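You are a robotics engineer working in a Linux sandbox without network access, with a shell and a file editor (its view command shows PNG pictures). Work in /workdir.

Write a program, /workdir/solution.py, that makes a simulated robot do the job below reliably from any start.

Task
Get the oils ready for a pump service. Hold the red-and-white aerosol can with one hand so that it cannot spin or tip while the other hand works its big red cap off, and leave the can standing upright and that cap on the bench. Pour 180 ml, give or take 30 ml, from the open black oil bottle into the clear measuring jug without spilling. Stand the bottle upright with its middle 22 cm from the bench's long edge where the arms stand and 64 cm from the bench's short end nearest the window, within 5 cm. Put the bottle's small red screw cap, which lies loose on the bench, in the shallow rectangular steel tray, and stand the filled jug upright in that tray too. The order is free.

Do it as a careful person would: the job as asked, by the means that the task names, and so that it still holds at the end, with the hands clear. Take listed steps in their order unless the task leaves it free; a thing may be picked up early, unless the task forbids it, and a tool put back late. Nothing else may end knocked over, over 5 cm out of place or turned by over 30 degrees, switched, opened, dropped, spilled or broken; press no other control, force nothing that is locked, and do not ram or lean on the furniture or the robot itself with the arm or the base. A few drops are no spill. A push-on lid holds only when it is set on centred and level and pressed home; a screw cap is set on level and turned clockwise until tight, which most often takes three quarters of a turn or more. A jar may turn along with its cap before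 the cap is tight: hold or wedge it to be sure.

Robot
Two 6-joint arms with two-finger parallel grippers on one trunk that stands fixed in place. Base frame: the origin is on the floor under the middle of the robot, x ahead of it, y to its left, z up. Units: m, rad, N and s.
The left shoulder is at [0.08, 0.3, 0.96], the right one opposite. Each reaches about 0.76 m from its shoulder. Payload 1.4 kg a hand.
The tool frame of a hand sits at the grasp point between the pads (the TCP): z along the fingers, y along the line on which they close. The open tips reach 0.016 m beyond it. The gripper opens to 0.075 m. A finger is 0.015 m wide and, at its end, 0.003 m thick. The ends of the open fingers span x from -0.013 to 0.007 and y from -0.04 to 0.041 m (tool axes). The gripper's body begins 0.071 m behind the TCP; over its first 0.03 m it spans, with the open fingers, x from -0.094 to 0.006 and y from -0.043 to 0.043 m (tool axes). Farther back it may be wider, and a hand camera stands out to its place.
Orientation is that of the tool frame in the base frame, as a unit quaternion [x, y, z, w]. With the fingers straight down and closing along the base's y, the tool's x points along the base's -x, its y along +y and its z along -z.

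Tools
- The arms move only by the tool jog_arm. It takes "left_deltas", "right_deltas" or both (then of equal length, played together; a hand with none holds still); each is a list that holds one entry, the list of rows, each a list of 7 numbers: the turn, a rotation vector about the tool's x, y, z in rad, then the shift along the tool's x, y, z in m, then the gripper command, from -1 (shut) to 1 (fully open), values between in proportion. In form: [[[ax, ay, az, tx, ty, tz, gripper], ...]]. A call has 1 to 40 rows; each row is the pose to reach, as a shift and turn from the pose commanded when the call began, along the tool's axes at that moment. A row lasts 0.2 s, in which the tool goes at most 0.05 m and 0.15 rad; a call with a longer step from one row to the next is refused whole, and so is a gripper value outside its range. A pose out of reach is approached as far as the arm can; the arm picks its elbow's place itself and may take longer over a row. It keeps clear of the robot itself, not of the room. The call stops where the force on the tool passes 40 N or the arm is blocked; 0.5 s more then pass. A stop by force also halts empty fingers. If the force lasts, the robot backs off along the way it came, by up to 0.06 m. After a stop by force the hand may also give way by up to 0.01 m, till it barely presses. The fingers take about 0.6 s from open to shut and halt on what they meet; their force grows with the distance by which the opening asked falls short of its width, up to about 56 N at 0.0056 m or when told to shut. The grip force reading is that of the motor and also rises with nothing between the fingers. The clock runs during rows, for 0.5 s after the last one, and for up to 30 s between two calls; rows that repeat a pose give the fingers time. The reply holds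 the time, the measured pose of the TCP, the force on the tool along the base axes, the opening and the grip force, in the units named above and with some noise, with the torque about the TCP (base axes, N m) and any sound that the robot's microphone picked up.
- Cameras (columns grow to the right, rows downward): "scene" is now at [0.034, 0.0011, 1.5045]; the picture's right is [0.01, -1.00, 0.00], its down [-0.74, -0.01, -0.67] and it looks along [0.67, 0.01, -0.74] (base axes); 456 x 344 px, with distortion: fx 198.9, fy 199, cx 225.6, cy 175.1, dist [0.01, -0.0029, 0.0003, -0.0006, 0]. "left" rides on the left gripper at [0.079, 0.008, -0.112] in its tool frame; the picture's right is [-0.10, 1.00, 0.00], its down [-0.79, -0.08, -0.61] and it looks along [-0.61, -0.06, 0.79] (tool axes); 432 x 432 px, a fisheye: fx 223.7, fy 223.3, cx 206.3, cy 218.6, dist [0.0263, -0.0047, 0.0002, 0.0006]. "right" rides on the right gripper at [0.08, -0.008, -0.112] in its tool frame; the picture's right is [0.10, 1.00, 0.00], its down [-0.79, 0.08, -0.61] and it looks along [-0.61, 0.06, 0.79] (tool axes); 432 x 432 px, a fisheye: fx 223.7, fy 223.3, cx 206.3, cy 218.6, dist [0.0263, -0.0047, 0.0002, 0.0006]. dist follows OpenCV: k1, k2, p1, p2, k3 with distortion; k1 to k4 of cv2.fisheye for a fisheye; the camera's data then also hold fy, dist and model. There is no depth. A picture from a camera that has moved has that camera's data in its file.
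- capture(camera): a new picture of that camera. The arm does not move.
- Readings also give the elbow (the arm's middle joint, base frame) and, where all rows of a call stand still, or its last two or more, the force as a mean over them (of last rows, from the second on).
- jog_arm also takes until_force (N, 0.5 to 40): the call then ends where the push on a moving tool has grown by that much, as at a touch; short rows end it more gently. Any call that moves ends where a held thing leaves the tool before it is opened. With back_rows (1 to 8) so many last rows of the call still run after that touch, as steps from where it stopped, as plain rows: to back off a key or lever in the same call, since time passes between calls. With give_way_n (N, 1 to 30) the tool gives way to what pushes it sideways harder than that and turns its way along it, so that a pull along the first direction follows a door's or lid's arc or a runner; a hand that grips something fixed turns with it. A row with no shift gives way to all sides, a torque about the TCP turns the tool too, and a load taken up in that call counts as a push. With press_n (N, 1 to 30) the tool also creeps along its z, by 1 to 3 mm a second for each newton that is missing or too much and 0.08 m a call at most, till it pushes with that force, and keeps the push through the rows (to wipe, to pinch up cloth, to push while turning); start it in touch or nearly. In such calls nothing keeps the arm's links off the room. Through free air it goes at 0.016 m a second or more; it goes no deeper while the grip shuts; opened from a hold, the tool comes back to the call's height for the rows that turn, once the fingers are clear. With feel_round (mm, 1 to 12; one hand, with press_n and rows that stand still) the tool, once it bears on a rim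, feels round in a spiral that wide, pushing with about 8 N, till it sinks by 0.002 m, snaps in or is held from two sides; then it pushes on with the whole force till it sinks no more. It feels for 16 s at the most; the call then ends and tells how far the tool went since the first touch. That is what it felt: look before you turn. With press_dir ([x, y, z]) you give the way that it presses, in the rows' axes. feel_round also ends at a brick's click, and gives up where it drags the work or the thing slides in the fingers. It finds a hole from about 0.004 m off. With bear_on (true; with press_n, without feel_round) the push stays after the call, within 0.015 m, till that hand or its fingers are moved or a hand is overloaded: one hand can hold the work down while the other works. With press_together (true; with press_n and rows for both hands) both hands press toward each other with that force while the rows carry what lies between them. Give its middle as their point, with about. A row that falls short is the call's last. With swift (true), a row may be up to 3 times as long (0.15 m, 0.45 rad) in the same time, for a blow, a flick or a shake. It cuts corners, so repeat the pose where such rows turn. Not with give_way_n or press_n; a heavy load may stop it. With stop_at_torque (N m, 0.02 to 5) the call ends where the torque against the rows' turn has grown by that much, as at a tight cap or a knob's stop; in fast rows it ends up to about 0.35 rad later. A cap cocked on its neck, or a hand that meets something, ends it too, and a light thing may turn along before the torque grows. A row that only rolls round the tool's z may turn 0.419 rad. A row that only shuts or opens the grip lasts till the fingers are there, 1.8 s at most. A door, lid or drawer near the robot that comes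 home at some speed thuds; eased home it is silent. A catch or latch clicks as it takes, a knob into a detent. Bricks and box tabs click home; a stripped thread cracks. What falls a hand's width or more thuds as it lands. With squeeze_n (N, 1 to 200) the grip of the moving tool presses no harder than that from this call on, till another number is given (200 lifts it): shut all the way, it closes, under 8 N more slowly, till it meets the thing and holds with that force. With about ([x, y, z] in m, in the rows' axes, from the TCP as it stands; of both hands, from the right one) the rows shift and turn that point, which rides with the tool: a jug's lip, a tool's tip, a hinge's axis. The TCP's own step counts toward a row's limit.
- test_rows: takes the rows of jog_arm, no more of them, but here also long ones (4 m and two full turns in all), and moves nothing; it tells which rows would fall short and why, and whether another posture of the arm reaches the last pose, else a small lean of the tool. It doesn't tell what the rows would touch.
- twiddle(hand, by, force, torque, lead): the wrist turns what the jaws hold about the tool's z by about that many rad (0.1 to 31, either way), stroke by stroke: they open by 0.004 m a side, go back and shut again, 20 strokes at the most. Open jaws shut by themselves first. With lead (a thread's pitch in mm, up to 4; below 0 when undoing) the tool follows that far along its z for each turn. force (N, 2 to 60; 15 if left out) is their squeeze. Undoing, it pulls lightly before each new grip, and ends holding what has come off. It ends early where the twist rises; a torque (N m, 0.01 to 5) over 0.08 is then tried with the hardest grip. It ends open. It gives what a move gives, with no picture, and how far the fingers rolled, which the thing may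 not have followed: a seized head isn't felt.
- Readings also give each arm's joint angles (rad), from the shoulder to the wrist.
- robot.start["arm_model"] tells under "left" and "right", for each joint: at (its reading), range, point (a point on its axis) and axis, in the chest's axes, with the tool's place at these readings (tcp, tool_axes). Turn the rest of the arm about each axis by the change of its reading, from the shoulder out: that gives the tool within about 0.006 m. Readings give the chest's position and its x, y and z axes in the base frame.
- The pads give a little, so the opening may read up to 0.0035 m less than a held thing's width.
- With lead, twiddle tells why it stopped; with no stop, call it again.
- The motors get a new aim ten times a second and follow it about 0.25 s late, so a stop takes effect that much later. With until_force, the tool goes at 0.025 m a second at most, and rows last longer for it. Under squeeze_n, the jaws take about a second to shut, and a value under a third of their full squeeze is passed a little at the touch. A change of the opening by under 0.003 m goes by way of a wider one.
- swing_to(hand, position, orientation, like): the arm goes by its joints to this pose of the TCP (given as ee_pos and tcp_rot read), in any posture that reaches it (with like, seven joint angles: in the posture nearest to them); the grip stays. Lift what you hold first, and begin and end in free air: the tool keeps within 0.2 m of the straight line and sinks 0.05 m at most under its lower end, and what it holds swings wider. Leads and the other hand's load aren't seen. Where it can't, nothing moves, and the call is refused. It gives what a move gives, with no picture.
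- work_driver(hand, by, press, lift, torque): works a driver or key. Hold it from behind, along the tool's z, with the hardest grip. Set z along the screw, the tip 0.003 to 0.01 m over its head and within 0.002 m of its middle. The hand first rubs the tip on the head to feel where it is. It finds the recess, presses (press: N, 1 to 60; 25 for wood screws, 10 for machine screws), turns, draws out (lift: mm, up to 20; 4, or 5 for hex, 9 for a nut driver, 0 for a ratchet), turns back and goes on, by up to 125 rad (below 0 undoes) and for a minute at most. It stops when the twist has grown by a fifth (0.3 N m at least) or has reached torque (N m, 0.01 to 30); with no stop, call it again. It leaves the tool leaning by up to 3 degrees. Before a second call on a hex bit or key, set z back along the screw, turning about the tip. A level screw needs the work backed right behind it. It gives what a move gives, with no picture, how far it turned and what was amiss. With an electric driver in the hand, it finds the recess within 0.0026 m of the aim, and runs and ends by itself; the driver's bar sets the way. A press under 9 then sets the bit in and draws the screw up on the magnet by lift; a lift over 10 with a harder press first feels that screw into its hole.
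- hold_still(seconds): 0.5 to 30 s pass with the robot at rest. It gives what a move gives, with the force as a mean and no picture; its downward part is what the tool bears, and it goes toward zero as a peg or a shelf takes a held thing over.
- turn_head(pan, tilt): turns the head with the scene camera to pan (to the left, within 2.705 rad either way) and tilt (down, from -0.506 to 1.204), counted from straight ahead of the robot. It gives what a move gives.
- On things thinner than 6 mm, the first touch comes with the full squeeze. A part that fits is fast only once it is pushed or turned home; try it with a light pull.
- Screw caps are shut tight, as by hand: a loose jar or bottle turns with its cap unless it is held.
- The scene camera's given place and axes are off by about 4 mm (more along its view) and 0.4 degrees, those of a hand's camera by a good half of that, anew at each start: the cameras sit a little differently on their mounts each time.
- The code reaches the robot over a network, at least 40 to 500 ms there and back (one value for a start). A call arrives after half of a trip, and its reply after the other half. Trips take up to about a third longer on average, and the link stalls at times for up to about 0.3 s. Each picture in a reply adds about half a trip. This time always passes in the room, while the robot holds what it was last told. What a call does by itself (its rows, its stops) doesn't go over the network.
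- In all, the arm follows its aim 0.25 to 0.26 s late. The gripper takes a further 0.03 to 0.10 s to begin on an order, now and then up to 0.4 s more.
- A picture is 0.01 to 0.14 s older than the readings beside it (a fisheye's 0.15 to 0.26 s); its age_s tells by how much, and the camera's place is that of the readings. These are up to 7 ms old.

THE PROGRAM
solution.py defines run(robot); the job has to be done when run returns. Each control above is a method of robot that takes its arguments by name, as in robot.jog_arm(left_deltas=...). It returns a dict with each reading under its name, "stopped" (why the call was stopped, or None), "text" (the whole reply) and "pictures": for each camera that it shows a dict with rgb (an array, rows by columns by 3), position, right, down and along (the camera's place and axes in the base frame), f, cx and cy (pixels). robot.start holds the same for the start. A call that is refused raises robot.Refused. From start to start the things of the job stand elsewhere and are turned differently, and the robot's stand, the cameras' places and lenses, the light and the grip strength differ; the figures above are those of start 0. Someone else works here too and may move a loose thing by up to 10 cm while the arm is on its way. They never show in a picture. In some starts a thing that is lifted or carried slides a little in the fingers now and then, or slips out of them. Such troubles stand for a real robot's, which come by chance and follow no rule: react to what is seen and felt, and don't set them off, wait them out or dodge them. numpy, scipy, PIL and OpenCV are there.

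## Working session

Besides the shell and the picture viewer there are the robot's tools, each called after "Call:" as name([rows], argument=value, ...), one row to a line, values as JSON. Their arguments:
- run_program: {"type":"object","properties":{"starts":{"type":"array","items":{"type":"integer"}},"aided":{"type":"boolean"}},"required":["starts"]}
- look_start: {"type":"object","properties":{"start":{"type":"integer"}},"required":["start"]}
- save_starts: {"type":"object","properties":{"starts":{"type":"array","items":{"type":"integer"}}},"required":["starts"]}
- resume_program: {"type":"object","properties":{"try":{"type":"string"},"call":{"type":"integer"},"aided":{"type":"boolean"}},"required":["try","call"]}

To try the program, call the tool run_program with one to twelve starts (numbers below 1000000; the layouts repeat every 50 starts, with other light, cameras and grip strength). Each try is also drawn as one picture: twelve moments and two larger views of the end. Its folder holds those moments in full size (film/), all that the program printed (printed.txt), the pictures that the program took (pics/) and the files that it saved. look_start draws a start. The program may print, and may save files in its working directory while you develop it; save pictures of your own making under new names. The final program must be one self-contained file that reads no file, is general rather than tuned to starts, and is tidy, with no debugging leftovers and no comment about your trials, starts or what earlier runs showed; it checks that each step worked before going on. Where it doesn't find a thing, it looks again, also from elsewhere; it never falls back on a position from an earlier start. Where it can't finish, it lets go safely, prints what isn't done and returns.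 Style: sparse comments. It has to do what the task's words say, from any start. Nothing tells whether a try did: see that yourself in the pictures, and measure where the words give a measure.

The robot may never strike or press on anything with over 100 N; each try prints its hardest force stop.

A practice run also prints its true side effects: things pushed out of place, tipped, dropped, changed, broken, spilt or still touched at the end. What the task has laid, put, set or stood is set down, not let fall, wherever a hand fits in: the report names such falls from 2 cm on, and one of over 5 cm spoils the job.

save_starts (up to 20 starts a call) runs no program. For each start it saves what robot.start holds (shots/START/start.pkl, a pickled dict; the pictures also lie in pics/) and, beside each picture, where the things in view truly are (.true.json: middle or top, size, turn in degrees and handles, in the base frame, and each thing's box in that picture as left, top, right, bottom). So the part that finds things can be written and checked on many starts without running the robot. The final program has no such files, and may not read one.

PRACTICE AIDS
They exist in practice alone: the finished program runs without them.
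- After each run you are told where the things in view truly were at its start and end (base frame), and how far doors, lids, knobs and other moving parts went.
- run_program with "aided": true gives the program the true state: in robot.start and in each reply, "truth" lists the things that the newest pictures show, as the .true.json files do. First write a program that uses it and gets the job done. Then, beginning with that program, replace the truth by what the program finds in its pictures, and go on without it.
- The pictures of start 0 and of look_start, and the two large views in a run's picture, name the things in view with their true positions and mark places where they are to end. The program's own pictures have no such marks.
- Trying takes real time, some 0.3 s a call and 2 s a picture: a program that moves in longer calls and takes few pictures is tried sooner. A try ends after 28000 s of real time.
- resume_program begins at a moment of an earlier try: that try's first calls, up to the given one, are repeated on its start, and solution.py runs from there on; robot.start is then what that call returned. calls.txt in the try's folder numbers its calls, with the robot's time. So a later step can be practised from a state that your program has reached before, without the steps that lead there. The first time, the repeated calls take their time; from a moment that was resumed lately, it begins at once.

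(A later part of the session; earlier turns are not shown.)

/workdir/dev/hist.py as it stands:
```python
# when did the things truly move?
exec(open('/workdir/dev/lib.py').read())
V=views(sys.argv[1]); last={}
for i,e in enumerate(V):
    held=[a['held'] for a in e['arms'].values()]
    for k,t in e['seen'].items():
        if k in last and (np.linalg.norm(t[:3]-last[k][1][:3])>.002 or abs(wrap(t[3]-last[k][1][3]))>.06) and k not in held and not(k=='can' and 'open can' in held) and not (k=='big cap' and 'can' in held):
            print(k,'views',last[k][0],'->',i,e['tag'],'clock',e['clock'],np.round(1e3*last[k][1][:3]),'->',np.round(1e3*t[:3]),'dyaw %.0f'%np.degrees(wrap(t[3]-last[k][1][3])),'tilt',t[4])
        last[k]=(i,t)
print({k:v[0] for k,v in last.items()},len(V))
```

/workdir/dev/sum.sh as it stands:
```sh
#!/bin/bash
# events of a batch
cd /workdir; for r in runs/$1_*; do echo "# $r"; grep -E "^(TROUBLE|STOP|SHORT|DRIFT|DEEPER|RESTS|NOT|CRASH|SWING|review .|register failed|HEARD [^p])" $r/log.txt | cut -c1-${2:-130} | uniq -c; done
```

Call:
run_program(starts=[32,28,0,2,13,16,24,27,31,33,34,35], aided=true)

```text
start 32: the program ran to its end; ended at 634 s after 403 calls; force stops 0; side effects: none; picture: runs/034_start32/film.png
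truly, at the start (base frame, m): penetrating oil can middle [0.527, -0.321, 0.861], turned -72.0 degrees; motor oil bottle middle [0.662, -0.03, 0.891], turned -53.0 degrees; measuring jug middle [0.636, 0.118, 0.852], turned 8.0 degrees; front strip of the bench top [0.565, -0.09, 0.78], turned -90.0 degrees; lid middle [0.55, -0.03, 0.791], turned -90.0 degrees; steel parts tray middle [0.577, 0.288, 0.791], turned 171.0 degrees; steel parts tray top [0.577, 0.288, 0.782], turned 171.0 degrees; lid middle [0.527, -0.321, 0.933], turned -72.0 degrees; clutch rotor middle [0.675, 0.625, 0.84], turned to -0.0 degrees (shut 0.0, open 360.0); 24 mm spanner middle [0.73, -0.422, 0.787], turned -88.0 degrees; short T-spanner middle [0.794, 0.46, 0.786], turned 18.0 degrees
truly, at the end (base frame, m): penetrating oil can middle [0.523, -0.319, 0.861], turned -72.0 degrees; motor oil bottle middle [0.657, -0.186, 0.891], turned -30.0 degrees; measuring jug middle [0.627, 0.283, 0.854], turned 5.0 degrees; front strip of the bench top [0.565, -0.09, 0.78], turned -90.0 degrees; lid middle [0.524, 0.299, 0.792], turned -108.0 degrees; steel parts tray middle [0.577, 0.288, 0.791], turned 171.0 degrees; steel parts tray top [0.577, 0.288, 0.782], turned 171.0 degrees
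truly, parts that move: clutch rotor turns from 0 (shut) to 360 (open) degrees: -0 at the start, -0 to -0 on the way, -0 at the end; primer bulb slides from 0 (shut) to 6 (open) mm: -0 at the start, -0 to -0 on the way, -0 at the end; clutch drum turns from 0 (shut) to 360 (open) degrees: 0 at the start, 0 to 0 on the way, 0 at the end; choke lever turns from 0 (shut) to 60 (open) degrees: 0 at the start, 0 to 0 on the way, 0 at the end; clutch rotor turns from 0 (shut) to 360 (open) degrees: -0 at the start, -0 to -0 on the way, -0 at the end; clutch rotor turns from 0 (shut) to 360 (open) degrees: 0 at the start, 0 to 0 on the way, 0 at the end
The jug holds about 180 ml.

start 28: the program ran to its end; ended at 735 s after 363 calls; force stops 0; side effects: none; picture: runs/034_start28/film.png
truly, at the start (base frame, m): penetrating oil can middle [0.512, -0.261, 0.861], turned 149.0 degrees; motor oil bottle middle [0.622, -0.097, 0.891], turned 152.0 degrees; measuring jug middle [0.57, 0.065, 0.852], turned -90.0 degrees; front strip of the bench top [0.515, -0.09, 0.78], turned -90.0 degrees; lid middle [0.5, -0.03, 0.791], turned -90.0 degrees; steel parts tray middle [0.48, 0.301, 0.791], turned 64.0 degrees; steel parts tray top [0.48, 0.301, 0.782], turned 64.0 degrees; lid middle [0.512, -0.261, 0.933], turned 149.0 degrees; short T-spanner middle [0.744, 0.46, 0.786], turned 18.0 degrees; clutch rotor middle [0.625, 0.625, 0.84], turned to -0.0 degrees (shut 0.0, open 360.0); 24 mm spanner middle [0.68, -0.422, 0.787], turned -88.0 degrees; stripped engine middle [0.651, 0.647, 0.844], turned -90.0 degrees; primer bulb middle [0.595, 0.688, 0.873], slid to -0.0 (shut 0.0, open 0.006)
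truly, at the end (base frame, m): penetrating oil can middle [0.511, -0.261, 0.861], turned 149.0 degrees; motor oil bottle middle [0.62, -0.172, 0.891], turned 149.0 degrees; measuring jug middle [0.502, 0.307, 0.854], turned -38.0 degrees; front strip of the bench top [0.515, -0.09, 0.78], turned -90.0 degrees; lid middle [0.451, 0.243, 0.792], turned -51.0 degrees; steel parts tray middle [0.48, 0.301, 0.791], turned 64.0 degrees; steel parts tray top [0.48, 0.301, 0.782], turned 64.0 degrees
truly, parts that move: clutch rotor turns from 0 (shut) to 360 (open) degrees: -0 at the start, -0 to -0 on the way, -0 at the end; primer bulb slides from 0 (shut) to 6 (open) mm: -0 at the start, -0 to -0 on the way, -0 at the end; clutch drum turns from 0 (shut) to 360 (open) degrees: 0 at the start, 0 to 0 on the way, 0 at the end
The jug holds about 180 ml.

start 0: the program ran to its end; ended at 616 s after 395 calls; force stops 0; side effects: none; picture: runs/034_start0/film.png
truly, at the start (base frame, m): penetrating oil can middle [0.531, -0.37, 0.861], turned 138.0 degrees; motor oil bottle middle [0.481, -0.17, 0.891], turned 24.0 degrees; measuring jug middle [0.608, 0.08, 0.852], turned 90.0 degrees; front strip of the bench top [0.515, -0.09, 0.78], turned -90.0 degrees; lid middle [0.5, -0.03, 0.791], turned -90.0 degrees; steel parts tray middle [0.517, 0.316, 0.791], turned -131.0 degrees; steel parts tray top [0.517, 0.316, 0.782], turned -131.0 degrees; lid middle [0.531, -0.37, 0.933], turned 138.0 degrees; short T-spanner middle [0.744, 0.46, 0.786], turned 18.0 degrees; clutch rotor middle [0.625, 0.625, 0.84], turned to -0.0 degrees (shut 0.0, open 360.0); 24 mm spanner middle [0.68, -0.422, 0.787], turned -88.0 degrees; stripped engine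 middle [0.651, 0.647, 0.844], turned -90.0 degrees; primer bulb middle [0.595, 0.688, 0.873], slid to -0.0 (shut 0.0, open 0.006)
truly, at the end (base frame, m): penetrating oil can middle [0.53, -0.372, 0.861], turned 137.0 degrees; motor oil bottle middle [0.605, -0.177, 0.891], turned 0.0 degrees; measuring jug middle [0.512, 0.324, 0.854], turned -167.0 degrees; front strip of the bench top [0.515, -0.09, 0.78], turned -90.0 degrees; lid middle [0.475, 0.268, 0.792], turned -37.0 degrees; steel parts tray middle [0.517, 0.316, 0.791], turned -131.0 degrees; steel parts tray top [0.517, 0.316, 0.782], turned -131.0 degrees
truly, parts that move: clutch rotor turns from 0 (shut) to 360 (open) degrees: -0 at the start, -0 to -0 on the way, -0 at the end; primer bulb slides from 0 (shut) to 6 (open) mm: -0 at the start, -0 to -0 on the way, -0 at the end; choke lever turns from 0 (shut) to 60 (open) degrees: 0 at the start, 0 to 0 on the way, 0 at the end; clutch drum turns from 0 (shut) to 360 (open) degrees: 0 at the start, 0 to 0 on the way, 0 at the end; clutch rotor turns from 0 (shut) to 360 (open) degrees: -0 at the start, -0 to -0 on the way, -0 at the end; clutch rotor turns from 0 (shut) to 360 (open) degrees: 0 at the start, 0 to 0 on the way, 0 at the end
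The jug holds about 182 ml.

start 2: the program ran to its end; ended at 636 s after 377 calls; force stops 0; side effects: none; picture: runs/034_start2/film.png
truly, at the start (base frame, m): penetrating oil can middle [0.474, -0.224, 0.861], turned 111.0 degrees; motor oil bottle middle [0.566, -0.049, 0.891], turned -27.0 degrees; measuring jug middle [0.594, 0.113, 0.852], turned 90.0 degrees; front strip of the bench top [0.465, -0.04, 0.78], turned -90.0 degrees; lid middle [0.45, 0.02, 0.791], turned -90.0 degrees; steel parts tray middle [0.423, 0.235, 0.791], turned -107.0 degrees; steel parts tray top [0.423, 0.235, 0.782], turned -107.0 degrees; lid middle [0.474, -0.224, 0.933], turned 111.0 degrees; 24 mm spanner middle [0.63, -0.372, 0.787], turned -88.0 degrees; short T-spanner middle [0.694, 0.51, 0.786], turned 18.0 degrees; loose clutch middle [0.796, 0.321, 0.785], turned -90.0 degrees; clutch rotor middle [0.575, 0.675, 0.84], turned to -0.0 degrees (shut 0.0, open 360.0); stripped engine middle [0.601, 0.697, 0.844], turned -90.0 degrees
truly, at the end (base frame, m): penetrating oil can middle [0.472, -0.223, 0.861], turned 111.0 degrees; motor oil bottle middle [0.558, -0.111, 0.891], turned -23.0 degrees; measuring jug middle [0.408, 0.212, 0.854], turned 162.0 degrees; front strip of the bench top [0.465, -0.04, 0.78], turned -90.0 degrees; lid middle [0.44, 0.291, 0.792], turned 1.0 degrees; steel parts tray middle [0.423, 0.235, 0.791], turned -107.0 degrees; steel parts tray top [0.423, 0.235, 0.782], turned -107.0 degrees
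truly, parts that move: clutch rotor turns from 0 (shut) to 360 (open) degrees: -0 at the start, -0 to -0 on the way, -0 at the end; clutch drum turns from 0 (shut) to 360 (open) degrees: 0 at the start, 0 to 0 on the way, 0 at the end; primer bulb slides from 0 (shut) to 6 (open) mm: -0 at the start, -0 to -0 on the way, -0 at the end
The jug holds about 179 ml.

start 13: the program ran to its end; ended at 778 s after 381 calls; force stops 0; side effects: none; picture: runs/034_start13/film.png
truly, at the start (base frame, m): penetrating oil can middle [0.526, -0.232, 0.861], turned 75.0 degrees; motor oil bottle middle [0.397, -0.088, 0.891], turned 152.0 degrees; measuring jug middle [0.515, 0.17, 0.852], turned 172.0 degrees; front strip of the bench top [0.465, -0.04, 0.78], turned -90.0 degrees; lid middle [0.45, 0.02, 0.791], turned -90.0 degrees; steel parts tray middle [0.475, 0.404, 0.791], turned -64.0 degrees; steel parts tray top [0.475, 0.404, 0.782], turned -64.0 degrees; lid middle [0.526, -0.232, 0.933], turned 75.0 degrees; 24 mm spanner middle [0.63, -0.372, 0.787], turned -88.0 degrees; short T-spanner middle [0.694, 0.51, 0.786], turned 18.0 degrees; loose clutch middle [0.796, 0.321, 0.785], turned -90.0 degrees; clutch rotor middle [0.575, 0.675, 0.84], turned to -0.0 degrees (shut 0.0, open 360.0)
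truly, at the end (base frame, m): penetrating oil can middle [0.516, -0.246, 0.861], turned 77.0 degrees; motor oil bottle middle [0.565, -0.119, 0.891], turned 160.0 degrees; measuring jug middle [0.472, 0.381, 0.854], turned 149.0 degrees; front strip of the bench top [0.465, -0.04, 0.78], turned -90.0 degrees; lid middle [0.444, 0.458, 0.792], turned -104.0 degrees; steel parts tray middle [0.474, 0.403, 0.791], turned -64.0 degrees; steel parts tray top [0.474, 0.403, 0.782], turned -64.0 degrees
truly, parts that move: clutch rotor turns from 0 (shut) to 360 (open) degrees: -0 at the start, -0 to -0 on the way, -0 at the end; primer bulb slides from 0 (shut) to 6 (open) mm: -0 at the start, -0 to -0 on the way, -0 at the end; choke lever turns from 0 (shut) to 60 (open) degrees: 0 at the start, 0 to 0 on the way, 0 at the end; clutch drum turns from 0 (shut) to 360 (open) degrees: 0 at the start, 0 to 0 on the way, 0 at the end; clutch rotor turns from 0 (shut) to 360 (open) degrees: -0 at the start, -0 to -0 on the way, -0 at the end; clutch rotor turns from 0 (shut) to 360 (open) degrees: 0 at the start, 0 to 0 on the way, 0 at the end
The jug holds about 184 ml.

start 16: the program ran to its end; ended at 634 s after 340 calls; force stops 0; side effects: none; picture: runs/034_start16/film.png
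truly, at the start (base frame, m): penetrating oil can middle [0.434, -0.179, 0.861], turned 1.0 degrees; motor oil bottle middle [0.484, -0.054, 0.891], turned -175.0 degrees; measuring jug middle [0.57, 0.115, 0.852], turned -90.0 degrees; front strip of the bench top [0.515, -0.04, 0.78], turned -90.0 degrees; lid middle [0.5, 0.02, 0.791], turned -90.0 degrees; steel parts tray middle [0.522, 0.404, 0.791], turned 151.0 degrees; steel parts tray top [0.522, 0.404, 0.782], turned 151.0 degrees; lid middle [0.434, -0.179, 0.933], turned 1.0 degrees; 24 mm spanner middle [0.68, -0.372, 0.787], turned -88.0 degrees; short T-spanner middle [0.744, 0.51, 0.786], turned 18.0 degrees; clutch rotor middle [0.625, 0.675, 0.84], turned to -0.0 degrees (shut 0.0, open 360.0)
truly, at the end (base frame, m): penetrating oil can middle [0.434, -0.18, 0.861], turned 2.0 degrees; motor oil bottle middle [0.61, -0.136, 0.891], turned -108.0 degrees; measuring jug middle [0.566, 0.383, 0.854], turned -38.0 degrees; front strip of the bench top [0.515, -0.04, 0.78], turned -90.0 degrees; lid middle [0.468, 0.435, 0.792], turned -150.0 degrees; steel parts tray middle [0.522, 0.404, 0.791], turned 151.0 degrees; steel parts tray top [0.522, 0.404, 0.782], turned 151.0 degrees
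truly, parts that move: clutch rotor turns from 0 (shut) to 360 (open) degrees: -0 at the start, -0 to -0 on the way, -0 at the end; primer bulb slides from 0 (shut) to 6 (open) mm: -0 at the start, -0 to -0 on the way, -0 at the end; choke lever turns from 0 (shut) to 60 (open) degrees: 0 at the start, 0 to 0 on the way, 0 at the end; clutch rotor turns from 0 (shut) to 360 (open) degrees: -0 at the start, -0 to -0 on the way, -0 at the end; clutch drum turns from 0 (shut) to 360 (open) degrees: 0 at the start, 0 to 0 on the way, 0 at the end; clutch rotor turns from 0 (shut) to 360 (open) degrees: 0 at the start, 0 to 0 on the way, 0 at the end
The jug holds about 171 ml.

start 24: the program ran to its end; ended at 721 s after 427 calls; force stops 0; side effects: none; picture: runs/034_start24/film.png
truly, at the start (base frame, m): penetrating oil can middle [0.46, -0.366, 0.861], turned 41.0 degrees; motor oil bottle middle [0.507, -0.097, 0.891], turned 0.0 degrees; measuring jug middle [0.414, 0.089, 0.852], turned -175.0 degrees; front strip of the bench top [0.465, -0.09, 0.78], turned -90.0 degrees; lid middle [0.45, -0.03, 0.791], turned -90.0 degrees; steel parts tray middle [0.568, 0.27, 0.791], turned 168.0 degrees; steel parts tray top [0.568, 0.27, 0.782], turned 168.0 degrees; lid middle [0.46, -0.366, 0.933], turned 41.0 degrees; short T-spanner middle [0.694, 0.46, 0.786], turned 18.0 degrees; 24 mm spanner middle [0.63, -0.422, 0.787], turned -88.0 degrees; clutch rotor middle [0.575, 0.625, 0.84], turned to -0.0 degrees (shut 0.0, open 360.0); stripped engine middle [0.601, 0.647, 0.844], turned -90.0 degrees; loose clutch middle [0.796, 0.271, 0.785], turned -90.0 degrees; primer bulb middle [0.545, 0.688, 0.873], slid to -0.0 (shut 0.0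, open 0.006)
truly, at the end (base frame, m): penetrating oil can middle [0.456, -0.361, 0.861], turned 41.0 degrees; motor oil bottle middle [0.562, -0.18, 0.891], turned -30.0 degrees; measuring jug middle [0.531, 0.276, 0.854], turned 165.0 degrees; front strip of the bench top [0.465, -0.09, 0.78], turned -90.0 degrees; lid middle [0.624, 0.259, 0.792], turned -104.0 degrees; steel parts tray middle [0.568, 0.27, 0.791], turned 168.0 degrees; steel parts tray top [0.568, 0.27, 0.782], turned 168.0 degrees; primer bulb middle [0.545, 0.688, 0.873], slid to -0.0 (shut 0.0, open 0.006)
truly, parts that move: clutch rotor turns from 0 (shut) to 360 (open) degrees: -0 at the start, -0 to -0 on the way, -0 at the end; primer bulb slides from 0 (shut) to 6 (open) mm: -0 at the start, -0 to -0 on the way, -0 at the end; clutch drum turns from 0 (shut) to 360 (open) degrees: 0 at the start, 0 to 0 on the way, 0 at the end; choke lever turns from 0 (shut) to 60 (open) degrees: 0 at the start, 0 to 0 on the way, 0 at the end
The jug holds about 177 ml.

start 27: the program ran to its end; ended at 742 s after 384 calls; force stops 0; side effects: none; picture: runs/034_start27/film.png
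truly, at the start (base frame, m): penetrating oil can middle [0.57, -0.231, 0.861], turned -26.0 degrees; motor oil bottle middle [0.475, -0.086, 0.891], turned -154.0 degrees; measuring jug middle [0.57, 0.115, 0.852], turned -90.0 degrees; front strip of the bench top [0.515, -0.04, 0.78], turned -90.0 degrees; lid middle [0.5, 0.02, 0.791], turned -90.0 degrees; steel parts tray middle [0.606, 0.302, 0.791], turned 169.0 degrees; steel parts tray top [0.606, 0.302, 0.782], turned 169.0 degrees; lid middle [0.57, -0.231, 0.933], turned -26.0 degrees; 24 mm spanner middle [0.68, -0.372, 0.787], turned -88.0 degrees; short T-spanner middle [0.744, 0.51, 0.786], turned 18.0 degrees; clutch rotor middle [0.625, 0.675, 0.84], turned to -0.0 degrees (shut 0.0, open 360.0)
truly, at the end (base frame, m): penetrating oil can middle [0.544, -0.248, 0.861], turned -27.0 degrees; motor oil bottle middle [0.613, -0.129, 0.891], turned 145.0 degrees; measuring jug middle [0.643, 0.297, 0.854], turned -12.0 degrees; front strip of the bench top [0.515, -0.04, 0.78], turned -90.0 degrees; lid middle [0.541, 0.315, 0.792], turned -126.0 degrees; steel parts tray middle [0.606, 0.302, 0.791], turned 169.0 degrees; steel parts tray top [0.606, 0.302, 0.782], turned 169.0 degrees
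truly, parts that move: clutch rotor turns from 0 (shut) to 360 (open) degrees: -0 at the start, -0 to -0 on the way, -0 at the end; clutch drum turns from 0 (shut) to 360 (open) degrees: 0 at the start, 0 to 0 on the way, 0 at the end; primer bulb slides from 0 (shut) to 6 (open) mm: -0 at the start, -0 to -0 on the way, -0 at the end; choke lever turns from 0 (shut) to 60 (open) degrees: 0 at the start, 0 to 0 on the way, 0 at the end
The jug holds about 177 ml.

start 31: the program ran to its end; ended at 844 s after 510 calls; force stops 0; side effects: none; picture: runs/034_start31/film.png
truly, at the start (base frame, m): penetrating oil can middle [0.484, -0.269, 0.861], turned -165.0 degrees; motor oil bottle middle [0.662, -0.1, 0.891], turned -89.0 degrees; measuring jug middle [0.474, 0.085, 0.852], turned 175.0 degrees; front strip of the bench top [0.465, -0.09, 0.78], turned -90.0 degrees; lid middle [0.45, -0.03, 0.791], turned -90.0 degrees; steel parts tray middle [0.52, 0.376, 0.791], turned 89.0 degrees; steel parts tray top [0.52, 0.376, 0.782], turned 89.0 degrees; lid middle [0.484, -0.269, 0.933], turned -165.0 degrees; short T-spanner middle [0.694, 0.46, 0.786], turned 18.0 degrees; 24 mm spanner middle [0.63, -0.422, 0.787], turned -88.0 degrees; clutch rotor middle [0.575, 0.625, 0.84], turned to -0.0 degrees (shut 0.0, open 360.0); stripped engine middle [0.601, 0.647, 0.844], turned -90.0 degrees; loose clutch middle [0.796, 0.271, 0.785], turned -90.0 degrees; primer bulb middle [0.545, 0.688, 0.873], slid to -0.0 (shut 0.0, open 0.006)
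truly, at the end (base frame, m): penetrating oil can middle [0.482, -0.272, 0.861], turned -165.0 degrees; motor oil bottle middle [0.555, -0.17, 0.891], turned -29.0 degrees; measuring jug middle [0.516, 0.381, 0.854], turned -122.0 degrees; front strip of the bench top [0.465, -0.09, 0.78], turned -90.0 degrees; lid middle [0.52, 0.314, 0.792], turned -58.0 degrees; steel parts tray middle [0.52, 0.376, 0.791], turned 89.0 degrees; steel parts tray top [0.52, 0.376, 0.782], turned 89.0 degrees; primer bulb middle [0.545, 0.688, 0.873], slid to -0.0 (shut 0.0, open 0.006)
truly, parts that move: clutch rotor turns from 0 (shut) to 360 (open) degrees: -0 at the start, -0 to -0 on the way, -0 at the end; primer bulb slides from 0 (shut) to 6 (open) mm: -0 at the start, -0 to -0 on the way, -0 at the end; clutch rotor turns from 0 (shut) to 360 (open) degrees: -0 at the start, -0 to -0 on the way, -0 at the end; choke lever turns from 0 (shut) to 60 (open) degrees: 0 at the start, 0 to 0 on the way, 0 at the end; clutch rotor turns from 0 (shut) to 360 (open) degrees: 0 at the start, 0 to 0 on the way, 0 at the end; clutch drum turns from 0 (shut) to 360 (open) degrees: 0 at the start, 0 to 0 on the way, 0 at the end
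The jug holds about 179 ml.

start 33: the program ran to its end; ended at 641 s after 409 calls; force stops 0; side effects: none; picture: runs/034_start33/film.png
truly, at the start (base frame, m): penetrating oil can middle [0.559, -0.237, 0.861], turned -29.0 degrees; motor oil bottle middle [0.663, -0.142, 0.891], turned 71.0 degrees; measuring jug middle [0.593, 0.094, 0.852], turned -176.0 degrees; front strip of the bench top [0.515, -0.09, 0.78], turned -90.0 degrees; lid middle [0.5, -0.03, 0.791], turned -90.0 degrees; steel parts tray middle [0.519, 0.301, 0.791], turned 153.0 degrees; steel parts tray top [0.519, 0.301, 0.782], turned 153.0 degrees; lid middle [0.559, -0.237, 0.933], turned -29.0 degrees; 24 mm spanner middle [0.68, -0.422, 0.787], turned -88.0 degrees; short T-spanner middle [0.744, 0.46, 0.786], turned 18.0 degrees; clutch rotor middle [0.625, 0.625, 0.84], turned to -0.0 degrees (shut 0.0, open 360.0); stripped engine middle [0.651, 0.647, 0.844], turned -90.0 degrees; primer bulb middle [0.595, 0.688, 0.873], slid to -0.0 (shut 0.0, open 0.006)
truly, at the end (base frame, m): penetrating oil can middle [0.535, -0.266, 0.861], turned -30.0 degrees; motor oil bottle middle [0.616, -0.157, 0.891], turned -29.0 degrees; measuring jug middle [0.518, 0.289, 0.854], turned -173.0 degrees; front strip of the bench top [0.515, -0.09, 0.78], turned -90.0 degrees; lid middle [0.462, 0.331, 0.792], turned -93.0 degrees; steel parts tray middle [0.519, 0.301, 0.791], turned 153.0 degrees; steel parts tray top [0.519, 0.301, 0.782], turned 153.0 degrees
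truly, parts that move: clutch rotor turns from 0 (shut) to 360 (open) degrees: -0 at the start, -0 to -0 on the way, -0 at the end; primer bulb slides from 0 (shut) to 6 (open) mm: -0 at the start, -0 to -0 on the way, -0 at the end; choke lever turns from 0 (shut) to 60 (open) degrees: 0 at the start, 0 to 0 on the way, 0 at the end; clutch drum turns from 0 (shut) to 360 (open) degrees: 0 at the start, 0 to 0 on the way, 0 at the end; clutch rotor turns from 0 (shut) to 360 (open) degrees: -0 at the start, -0 to -0 on the way, -0 at the end; clutch rotor turns from 0 (shut) to 360 (open) degrees: 0 at the start, 0 to 0 on the way, 0 at the end
The jug holds about 180 ml.

start 34: the program ran to its end; ended at 722 s after 446 calls; force stops 0; side effects: none; picture: runs/034_start34/film.png
truly, at the start (base frame, m): penetrating oil can middle [0.525, -0.29, 0.861], turned -64.0 degrees; motor oil bottle middle [0.65, -0.065, 0.891], turned -25.0 degrees; measuring jug middle [0.463, 0.143, 0.852], turned -92.0 degrees; front strip of the bench top [0.515, -0.04, 0.78], turned -90.0 degrees; lid middle [0.5, 0.02, 0.791], turned -90.0 degrees; steel parts tray middle [0.477, 0.365, 0.791], turned 50.0 degrees; steel parts tray top [0.477, 0.365, 0.782], turned 50.0 degrees; lid middle [0.525, -0.29, 0.933], turned -64.0 degrees; 24 mm spanner middle [0.68, -0.372, 0.787], turned -88.0 degrees; short T-spanner middle [0.744, 0.51, 0.786], turned 18.0 degrees; clutch rotor middle [0.625, 0.675, 0.84], turned to -0.0 degrees (shut 0.0, open 360.0)
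truly, at the end (base frame, m): penetrating oil can middle [0.525, -0.284, 0.861], turned -69.0 degrees; motor oil bottle middle [0.609, -0.124, 0.891], turned -22.0 degrees; measuring jug middle [0.472, 0.351, 0.854], turned 19.0 degrees; front strip of the bench top [0.515, -0.04, 0.78], turned -90.0 degrees; lid middle [0.517, 0.41, 0.792], turned -128.0 degrees; steel parts tray middle [0.477, 0.365, 0.791], turned 50.0 degrees; steel parts tray top [0.477, 0.365, 0.782], turned 50.0 degrees
truly, parts that move: clutch rotor turns from 0 (shut) to 360 (open) degrees: -0 at the start, -0 to -0 on the way, -0 at the end; clutch drum turns from 0 (shut) to 360 (open) degrees: 0 at the start, 0 to 0 on the way, 0 at the end; primer bulb slides from 0 (shut) to 6 (open) mm: -0 at the start, -0 to -0 on the way, -0 at the end; clutch rotor turns from 0 (shut) to 360 (open) degrees: -0 at the start, -0 to -0 on the way, -0 at the end; clutch rotor turns from 0 (shut) to 360 (open) degrees: 0 at the start, 0 to 0 on the way, 0 at the end; choke lever turns from 0 (shut) to 60 (open) degrees: 0 at the start, 0 to 0 on the way, 0 at the end
The jug holds about 182 ml.

start 35: the program ran to its end; ended at 636 s after 365 calls; force stops 0; side effects: none; picture: runs/034_start35/film.png
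truly, at the start (base frame, m): penetrating oil can middle [0.432, -0.277, 0.861], turned 104.0 degrees; motor oil bottle middle [0.614, -0.091, 0.891], turned 75.0 degrees; measuring jug middle [0.484, 0.131, 0.852], turned 169.0 degrees; front strip of the bench top [0.465, -0.04, 0.78], turned -90.0 degrees; lid middle [0.45, 0.02, 0.791], turned -90.0 degrees; steel parts tray middle [0.584, 0.318, 0.791], turned -169.0 degrees; steel parts tray top [0.584, 0.318, 0.782], turned -169.0 degrees; lid middle [0.432, -0.277, 0.933], turned 104.0 degrees; 24 mm spanner middle [0.63, -0.372, 0.787], turned -88.0 degrees; short T-spanner middle [0.694, 0.51, 0.786], turned 18.0 degrees; green screwdriver middle [0.905, -0.314, 0.941], turned -58.0 degrees; loose clutch middle [0.796, 0.321, 0.785], turned -90.0 degrees; clutch rotor middle [0.575, 0.675, 0.84], turned to -0.0 degrees (shut 0.0, open 360.0); long T-spanner middle [0.852, -0.014, 0.796], turned 16.0 degrees; 4.5 mm T-handle hex key middle [0.816, -0.032, 0.785], turned -80.0 degrees; small screwdriver middle [0.745, 0.049, 0.786], turned 162.0 degrees
truly, at the end (base frame, m): penetrating oil can middle [0.431, -0.279, 0.861], turned 103.0 degrees; motor oil bottle middle [0.561, -0.132, 0.891], turned 1.0 degrees; measuring jug middle [0.6, 0.331, 0.854], turned 137.0 degrees; front strip of the bench top [0.465, -0.04, 0.78], turned -90.0 degrees; lid middle [0.526, 0.307, 0.792], turned -125.0 degrees; steel parts tray middle [0.584, 0.318, 0.791], turned -169.0 degrees; steel parts tray top [0.584, 0.318, 0.782], turned -169.0 degrees; lid middle [0.394, 0.339, 0.803], turned -150.0 degrees; primer bulb middle [0.545, 0.738, 0.873], slid to -0.0 (shut 0.0, open 0.006)
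truly, parts that move: clutch rotor turns from 0 (shut) to 360 (open) degrees: -0 at the start, -0 to -0 on the way, -0 at the end; primer bulb slides from 0 (shut) to 6 (open) mm: -0 at the start, -0 to -0 on the way, -0 at the end; clutch drum turns from 0 (shut) to 360 (open) degrees: 0 at the start, 0 to 0 on the way, 0 at the end
The jug holds about 182 ml.
```

```bash
cd /workdir; cp -r dev/src /tmp/src_034; dev/sum.sh 034 150; grep -h "^lean" runs/034_*/log.txt; for r in runs/034_*; do echo $r $(grep '^pour [0-9]' $r/log.txt | tail -7 | awk '{printf "%s/%s ",$3,$4}'); done
```

```text
# runs/034_start0
      1 TROUBLE no room to pull the cap on the bench yet (attempt uncap take_can)
      1 register failed
# runs/034_start13
      1 review jug:moved
      1 TROUBLE no room to pull the cap on the bench yet (attempt uncap take_can)
# runs/034_start16
      1 TROUBLE no room to take the small cap yet (attempt stow_cap)
      1 TROUBLE no room to pull the cap on the bench yet (attempt uncap take_can)
# runs/034_start2
      1 DEEPER
      1 register failed
# runs/034_start24
      1 TROUBLE no room to take the small cap yet (attempt stow_cap)
      1 DRIFT [3.5 0.2 2.9 29.2 -68.9 -7.9]
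      1 DEEPER
# runs/034_start27
      1 TROUBLE no room to take the small cap yet (attempt stow_cap)
      1 TROUBLE no room to pull the cap on the bench yet (attempt uncap take_can)
      4 review bottle:moved
# runs/034_start28
      1 review jug:moved
# runs/034_start31
      2 register failed
      1 review jug:missing
      1 register failed
      1 review jug:moved
      1 register failed
      1 review jug:missing
      1 register failed
      1 review jug:missing
      1 register failed
      1 review jug:moved
      1 register failed
      1 review jug:missing
      1 TROUBLE the bottle has slid in the fingers (attempt fill_jug pour check_hold)
      1 DEEPER
# runs/034_start32
# runs/034_start33
      1 register failed
# runs/034_start34
      1 TROUBLE no room to take the small cap yet (attempt stow_cap)
      1 register failed
# runs/034_start35
runs/034_start0 94.98/148.2 95.06/159.5 95.06/163.3 95.06/167.1 95.44/172.8 95.65/180.5 74/182.4
runs/034_start13 93.07/136.9 93.07/146.3 93.14/161.4 93.21/168.1 93.34/172.8 93.83/178.6 74/184.3
runs/034_start16 92/70.18 92.86/90.36 93.69/118.2 93.74/136.9 93.74/157.6 93.74/169 74/170.9
runs/034_start2 94.08/92.21 94.74/114.4 94.74/138.8 94.74/155.7 94.74/167.1 94.74/176.6 74/178.6
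runs/034_start24 93.67/112.6 93.67/125.6 93.84/142.5 93.84/155.7 93.84/161.4 93.84/172.8 74/176.6
runs/034_start27 94.34/108.9 94.59/127.5 94.59/144.4 94.59/157.6 94.59/167.1 94.59/174.7 74/176.6
runs/034_start28 92.43/102.4 93/121.9 93.02/142.5 93.02/155.7 93.02/169 93.02/178.6 74/180.5
runs/034_start31 94.24/138.8 94.24/145.3 94.24/153.8 94.24/159.5 94.24/167.1 94.29/172.8 74/178.6
runs/034_start32 93.66/109.8 93.66/129.4 93.66/146.3 93.66/155.7 93.66/167.1 93.66/174.7 74/180.5
runs/034_start33 93.8/146.3 93.8/155.7 93.8/163.3 93.8/169 93.8/172.8 94.05/178.6 74/180.5
runs/034_start34 94.36/125.6 94.44/135 94.44/150.1 94.44/159.5 94.44/169 94.44/176.6 74/182.4
runs/034_start35 94.45/77.5 95.28/99.59 95.91/121.9 95.91/138.8 95.91/159.5 95.91/172.8 74/182.4
```

```bash
cd /workdir; grep -v '   ~' runs/034_start31/log.txt | awk '/== fill_jug/{f=1} f' | grep -E '^view|jug|TROUBLE|register|match|overlook|pour plan|^spot' | cut -c1-140 | head -90; python dev/hist.py 034_start31 | head -20
```

```text
== fill_jug
overlook -0.2536 0.27 0.5
view 61 right pick.review
   match 0.4003
register [-0.1 -2.0 -2.2 -0.5 0.1 0.1]
view 62 scene pick.review
   jug 0.48/1.00<3 -1 1 -3d> shift [0.2 -1.7 0.0] trust 0
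view 63 right reach.confirm
view 64 right reach.confirm
view 65 right lift.reseat (bottle [-1.3 0.4 -2.0] tilt 2)
view 66 scene lift.reseat (bottle [-1.3 0.4 -2.0] tilt 2)
spot bottle [0.1 -1.1 0.7 0.2 -0.0] 0.27/0.57 0.17/0.38 [441.7]
view 67 right hover.reseat (bottle [0.2 0.1 -0.5] tilt 1)
view 68 scene hover.reseat (bottle [0.2 0.1 -0.5] tilt 1)
spot bottle [-0.6 2.0 0.4 0.1 0.3] 0.27/0.57 0.45/0.74 [723.0]
view 69 right hover.review (bottle [0.1 2.2 -0.9] tilt 1)
   jug 0.26/0.58<3 4 1 -3d> shift [0.1 2.6 0.0] trust 0
view 70 scene hover.review (bottle [0.1 2.2 -0.9] tilt 1)
view 71 right set_down.lower (bottle [1.4 1.3 0.9] tilt 1)
view 72 right place.set_down
overlook 6.021 0.27 0.5
view 73 right pick.review
   match 0.4389
register [-0.4 -0.9 -1.5 -0.3 0.1 0.1]
view 74 scene pick.review
   jug 0.47/1.00<3 -0 1 -3d> shift [0.2 -1.6 0.0] trust 0
view 75 right reach.confirm
view 76 right reach.confirm
view 77 right lift.reseat (bottle [-7.8 5.5 3.6] tilt 2)
view 78 scene lift.reseat (bottle [-7.8 5.5 3.6] tilt 2)
spot bottle [4.1 -3.8 -0.4 0.1 0.1] 0.17/0.40 0.12/0.22 [275.3 274.7 130.3 130.2 115.6]
pour plan 0.1034 (1.309 1) [348.2 166.2 903.1] -0.5236
view 79 right check_hold.reseat (bottle [-10.2 1.1 -35.1] tilt 3)
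view 80 scene check_hold.reseat (bottle [-10.2 0.1 -35.1] tilt 3)
spot bottle [5.8 2.1 8.9 0.1 -0.3] 0.20/0.40 0.00/0.06 [185.0 185.0 143.4 162.3 162.5]
overlook -0.5236 0.27 0.8
view 81 left line_up.review (bottle [2.3 -2.0 -44.8] tilt 2)
   match 0.3934
register [-0.5 1.9 0.8 0.1 0.1 0.2]
   jug 0.43/1.00<2 -3 1 -3d> shift [-1.0 -3.8 0.0] trust 1
view 82 scene line_up.review (bottle [2.5 -2.0 -44.8] tilt 2)
view 83 left pour.watch (bottle [0.5 -1.4 -45.0] tilt 2)
view 84 scene check_hold.reseat (bottle [0.5 -1.4 -45.0] tilt 2)
view 85 left check_hold.reseat (bottle [0.5 -1.4 -45.0] tilt 2)
spot bottle [2.0 1.7 -44.4 0.1 0.1] 0.46/0.73 0.19/0.42 [235.3 613.4 613.3 613.4 613.1 612.2]
TROUBLE the bottle has slid in the fingers (attempt fill_jug pour check_hold)
== fill_jug
view 86 right hover.reseat (bottle [-0.6 1.5 1.3] tilt 2)
view 87 scene hover.reseat (bottle [-0.6 1.5 1.3] tilt 2)
spot bottle [1.5 0.3 3.4 0.3 0.1] 0.16/0.52 0.04/0.18 [198.7 133.4 197.9 198.0 124.5]
view 88 right hover.review (bottle [0.9 1.8 -2.1] tilt 2)
view 89 scene hover.review (bottle [0.9 1.8 -2.1] tilt 2)
   jug 0.44/1.00<2 -1 1 -3d> shift [0.7 2.0 0.0] trust 0
view 90 right hover.reseat (bottle [1.1 0.7 -2.2] tilt 3)
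view 91 scene hover.reseat (bottle [1.1 0.7 -2.2] tilt 3)
spot bottle [-4.9 -2.3 2.0 0.5 -0.1] 0.13/0.54 0.01/0.11 [125.8 119.7 127.9 127.7 98.9 101.2]
view 92 right hover.review (bottle [-3.8 -1.6 -4.2] tilt 3)
view 93 scene hover.review (bottle [-3.8 -1.6 -4.2] tilt 3)
   jug 0.44/1.00<2 -1 1 -3d> shift [0.7 2.0 0.0] trust 0
view 94 right set_down.lower (bottle [-4.5 0.2 -1.7] tilt 1)
view 95 right place.set_down
overlook 6.283 0.27 0.65
view 96 right pick.review
   match 0.4396
register [-0.9 1.9 -0.9 -0.1 0.0 0.2]
view 97 scene pick.review
   jug 0.45/1.00<2 -0 1 -3d> shift [0.5 2.2 0.0] trust 0
view 98 right reach.confirm
view 99 right reach.confirm
view 100 right lift.reseat (bottle [-0.2 0.9 0.5] tilt 1)
view 101 scene lift.reseat (bottle [-0.2 0.9 0.5] tilt 1)
spot bottle [-0.4 -1.7 -2.7 -0.2 0.0] 0.17/0.45 0.15/0.30 [316.7 317.1 276.5 123.9 117.1]
pour plan 0.1037 (1.309 1) [358.9 180.1 903.1] -0.6545
view 102 right check_hold.reseat (bottle [0.5 0.5 4.2] tilt 1)
view 103 scene check_hold.reseat (bottle [0.5 0.5 4.2] tilt 1)
spot bottle [0.4 0.3 5.7 -0.0 0.1] 0.17/0.43 0.13/0.23 [292.6 293.1 122.7 137.2 136.7]
overlook -0.6545 0.27 0.8
view 104 left line_up.review (bottle [2.8 0.4 -4.0] tilt 1)
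   match 0.4449
register [-0.2 1.6 1.1 0.2 0.1 0.3]
   jug 0.49/1.00<2 -1 1 -3d> shift [0.4 1.3 0.0] trust 1
view 105 scene line_up.review (bottle [2.9 0.3 -4.0] tilt 1)
view 106 left pour.watch (bottle [2.9 0.9 -3.8] tilt 1)
view 107 scene check_hold.reseat (bottle [2.9 0.9 -3.8] tilt 1)
view 108 left check_hold.reseat (bottle [2.9 0.9 -3.8] tilt 1)
spot bottle [0.4 1.3 -1.9 0.0 0.2] 0.42/0.76 0.20/0.33 [625.7 625.0 265.3 265.6 265.1]
view 109 scene check_hold.reseat (bottle [1.3 2.9 -6.9] tilt 54)
view 110 left check_hold.reseat (bottle [1.3 2.9 -6.9] tilt 54)
spot bottle [-2.4 -6.3 0.1 -0.1 -0.2] 0.21/0.52 0.04/0.19 [235.3 235.6 231.4 -17.7 -18.6]
view 111 scene check_hold.reseat (bottle [2.5 1.2 -0.7] tilt 71)
small cap views 32 -> 33 place.set_down clock 257.2 [524. 314. 802.] -> [520. 314. 792.] dyaw 2 tilt 0.0
can views 59 -> 60 place.set_down clock 411.9 [ 477. -268.  863.] -> [ 482. -272.  861.] dyaw 0 tilt 0.0
bottle views 94 -> 95 place.set_down clock 575.7 [ 652. -135.  892.] -> [ 652. -137.  891.] dyaw 0 tilt 0.0
jug views 163 -> 164 place.set_down clock 796.8 [522. 393. 856.] -> [522. 391. 854.] dyaw 0 tilt 0.0
{'can': 167, 'bottle': 167, 'jug': 167, 'small cap': 167, 'tray': 167, 'big cap': 167} 168
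```

```bash
cd /workdir; grep -v '   ~' runs/034_start27/log.txt | grep -B14 'bottle:moved' | grep -E '^view|bottle|far' | cut -c1-140 | head -40
```

```text
view 62 left pick.review
   far 0.45/0.79<47 12 1 26d>
   bottle 0.45/0.79<47 12 1 26d> shift [47.3 13.9 0.0] trust 0.5
view 63 scene pick.review
review bottle:moved
view 64 right seen.review
   far 0.31/0.71<-3 1 0>
   far 0.38/0.91<-6 1 1 3d>
   bottle 0.38/0.91<-6 1 1 3d> shift [-52.4 -10.5 0.0] trust 1
review bottle:moved
view 65 left pick.review
   far 0.45/0.79<44 12 1 25d>
   bottle 0.45/0.79<44 12 1 25d> shift [49.6 10.8 0.0] trust 0.5
view 66 scene pick.review
review bottle:moved
view 67 right seen.review
   far 0.31/0.72<-2 0 0>
   far 0.36/0.93<-5 1 1 3d>
   bottle 0.36/0.93<-5 1 1 3d> shift [-48.8 -11.3 0.0] trust 1
review bottle:moved
```

```bash
cd /workdir; export OMP_NUM_THREADS=1 OPENBLAS_NUM_THREADS=1; grep -v '   ~' runs/034_start31/log.txt | grep -n -E '^view|^   jug|far|register|match|review j|^==' | grep -B9 -E 'review jug' | cut -c1-140 | head -70; python dev/ov.py 034_start27 3 0.9 "[62,64,65]" both; grep -v '   ~' runs/034_start27/log.txt | grep -B3 -A14 '^view 62' | cut -c1-130
```

```text
65:view 12 right calibrate.review
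66:   match 0.5411
67:register [-1.1 1.4 -0.1 0.2 -0.0 0.3]
73:view 13 left seen.review
74:   match 0.1411
75:   match 0.1411
76:register failed
77:   far 0.26/1.00<218 605 1 -175d>
78:   jug 0.26/1.00<218 605 1 -175d> shift [-20.0 134.6 0.0] trust 1
79:review jug:missing
81:view 14 left seen.review
82:   match 0.1596
83:   match 0.1596
84:register failed
85:   far 0.42/1.00<235 598 1 -175d>
86:   jug 0.42/1.00<235 598 1 -175d> shift [-3.7 127.2 0.0] trust 1
87:review jug:moved
89:view 15 left seen.review
90:   match 0.1039
91:   match 0.1039
92:register failed
93:   far 0.26/1.00<335 521 1 -74d>
94:   jug 0.26/1.00<335 521 1 -74d> shift [100.5 -77.1 0.0] trust 1
95:review jug:missing
96:view 16 scene clear_doubts.locate
99:view 17 left seen.review
100:   match 0.1547
101:   match 0.1547
102:register failed
103:   far 0.21/0.98<355 411 1 -74d>
104:   jug 0.18/1.00<213 466 1 -74d> shift [-16.1 -0.1 0.0] trust 1
105:review jug:missing
107:view 18 left seen.review
108:   match 0.1603
109:   match 0.1603
110:register failed
111:   far 0.43/1.00<247 604 1 -74d>
112:   jug 0.43/1.00<247 604 1 -74d> shift [17.6 138.3 0.0] trust 1
113:review jug:moved
115:view 19 left seen.review
116:   match 0.08208
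117:   match 0.08208
118:register failed
119:   far 0.25/1.00<187 663 1 -74d>
120:   jug 0.25/1.00<187 663 1 -74d> shift [-59.9 58.3 0.0] trust 1
121:review jug:missing
review
grip small cap 0.03394 (left 16)
overlook 0.5236 0.27 0.65
view 62 left pick.review
   match 0.3968
register [-0.7 1.2 -2.9 0.7 0.1 0.1]
   far 0.45/0.79<47 12 1 26d>
   bottle 0.45/0.79<47 12 1 26d> shift [47.3 13.9 0.0] trust 0.5
   small cap 0.59/1.00<4 -1 0> shift [0.8 -3.7 0.0] trust 1
   jug 0.47/0.89<6 5 1 -4d> shift [5.4 2.1 0.0] trust 0.5
view 63 scene pick.review
   can 0.48/0.69<4 2 0> shift [-0.1 1.2 0.0] trust 0
review bottle:moved
overlook 0 0.27 0.65
view 64 right seen.review
   match 0.3288
register [3.5 -0.7 1.1 -0.4 0.0 0.1]
   far 0.31/0.71<-3 1 0>
```

View /workdir/v/a.png

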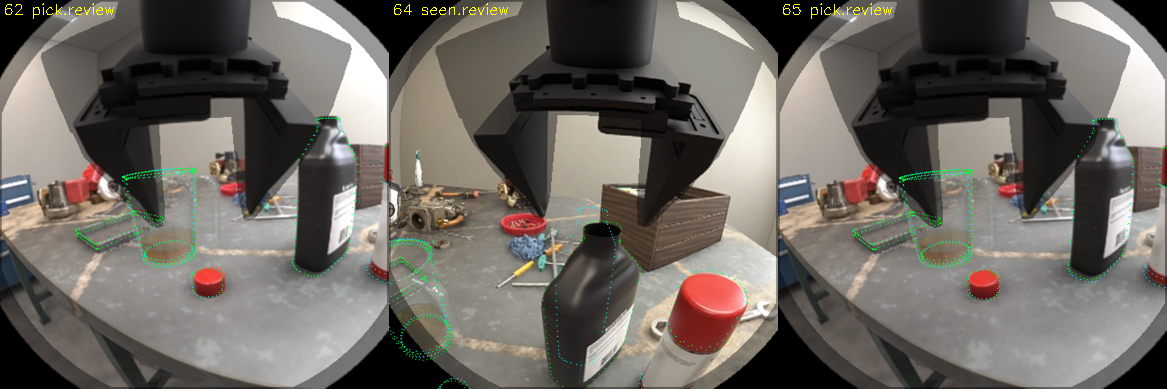

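```bash
cd /workdir; export OMP_NUM_THREADS=1 OPENBLAS_NUM_THREADS=1; grep -v '   ~' runs/034_start31/log.txt | head -150 | grep -E '^view|candidates|jug|overlook' | cut -c1-170 | head -70; python dev/ov.py 034_start31 3 0.9 "[3,5,14,16,18,21]" both
```

```text
view 0 scene survey.look_about
view 1 scene survey.look_about
view 2 scene survey.look_about
view 3 scene survey.look_about
candidates can 0.43/1.00<3 2 0> 0.26/1.00<87 789 0> 0.26/1.00<87 789 0> 0.26/1.00<87 789 0>
candidates bottle 0.65/1.00<6 1 1 -1d> 0.65/1.00<6 1 1 -1d> 0.65/1.00<6 1 1 -2d> 0.38/1.00<-26 4 1 28d>
candidates small cap 0.55/1.00<6 3 0> 0.55/1.00<6 3 0> 0.55/1.00<6 3 0> 0.55/1.00<6 3 0>
candidates tray 0.63/1.00<10 2 0 0d> 0.38/1.00<11 31 0 0d> 0.36/1.00<10 -33 0 1d> 0.33/1.00<-119 20 0 -1d>
candidates jug 0.37/1.00<238 471 1 -175d> 0.35/1.00<11 2 1 -175d> 0.23/1.00<107 372 1 -175d> 0.18/1.00<-10 -626 1 -175d>
overlook 0 0.32 0.8
view 4 left calibrate.review
overlook -1.3 0.32 0.65
view 5 left calibrate.review
overlook -0.3 0.32 0.8
view 6 left calibrate.review
overlook 0.7 0.32 0.8
view 7 left calibrate.review
overlook -0.8 0.32 0.8
view 8 left calibrate.review
overlook 0 0.32 0.8
view 9 right calibrate.review
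overlook 1.1 0.32 0.8
view 10 right calibrate.review
overlook 0.3 0.32 0.8
view 11 right calibrate.review
overlook -0.1 0.32 0.8
view 12 right calibrate.review
overlook 0 0.32 0.5
view 13 left seen.review
   jug 0.26/1.00<218 605 1 -175d> shift [-20.0 134.6 0.0] trust 1
review jug:missing
overlook -0.1 0.32 0.5
view 14 left seen.review
   jug 0.42/1.00<235 598 1 -175d> shift [-3.7 127.2 0.0] trust 1
review jug:moved
overlook 0.7 0.38 0.5
view 15 left seen.review
   jug 0.26/1.00<335 521 1 -74d> shift [100.5 -77.1 0.0] trust 1
review jug:missing
view 16 scene clear_doubts.locate
candidates jug 0.37/1.00<229 466 1 -74d> 0.36/1.00<5 -0 1 -74d> 0.20/1.00<220 24 1 -74d> 0.20/1.00<155 433 1 -74d>
overlook 0 0.32 0.5
view 17 left seen.review
   jug 0.18/1.00<213 466 1 -74d> shift [-16.1 -0.1 0.0] trust 1
review jug:missing
overlook -0.1 0.32 0.5
view 18 left seen.review
   jug 0.43/1.00<247 604 1 -74d> shift [17.6 138.3 0.0] trust 1
review jug:moved
overlook 0.7 0.38 0.5
view 19 left seen.review
   jug 0.25/1.00<187 663 1 -74d> shift [-59.9 58.3 0.0] trust 1
review jug:missing
overlook 0 0.27 0.8
view 20 left seen.review
   jug 0.46/1.00<4 0 1 -74d> shift [-1.0 0.4 0.0] trust 1
overlook -1.3 0.27 0.8
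view 21 left seen.review
   jug 0.41/1.00<4 3 1 -3d> shift [-0.2 2.5 0.0] trust 1
overlook 0 0.27 0.8
view 22 left seen.review
overlook 0.4545 0.27 0.65
view 23 left pick.review
```

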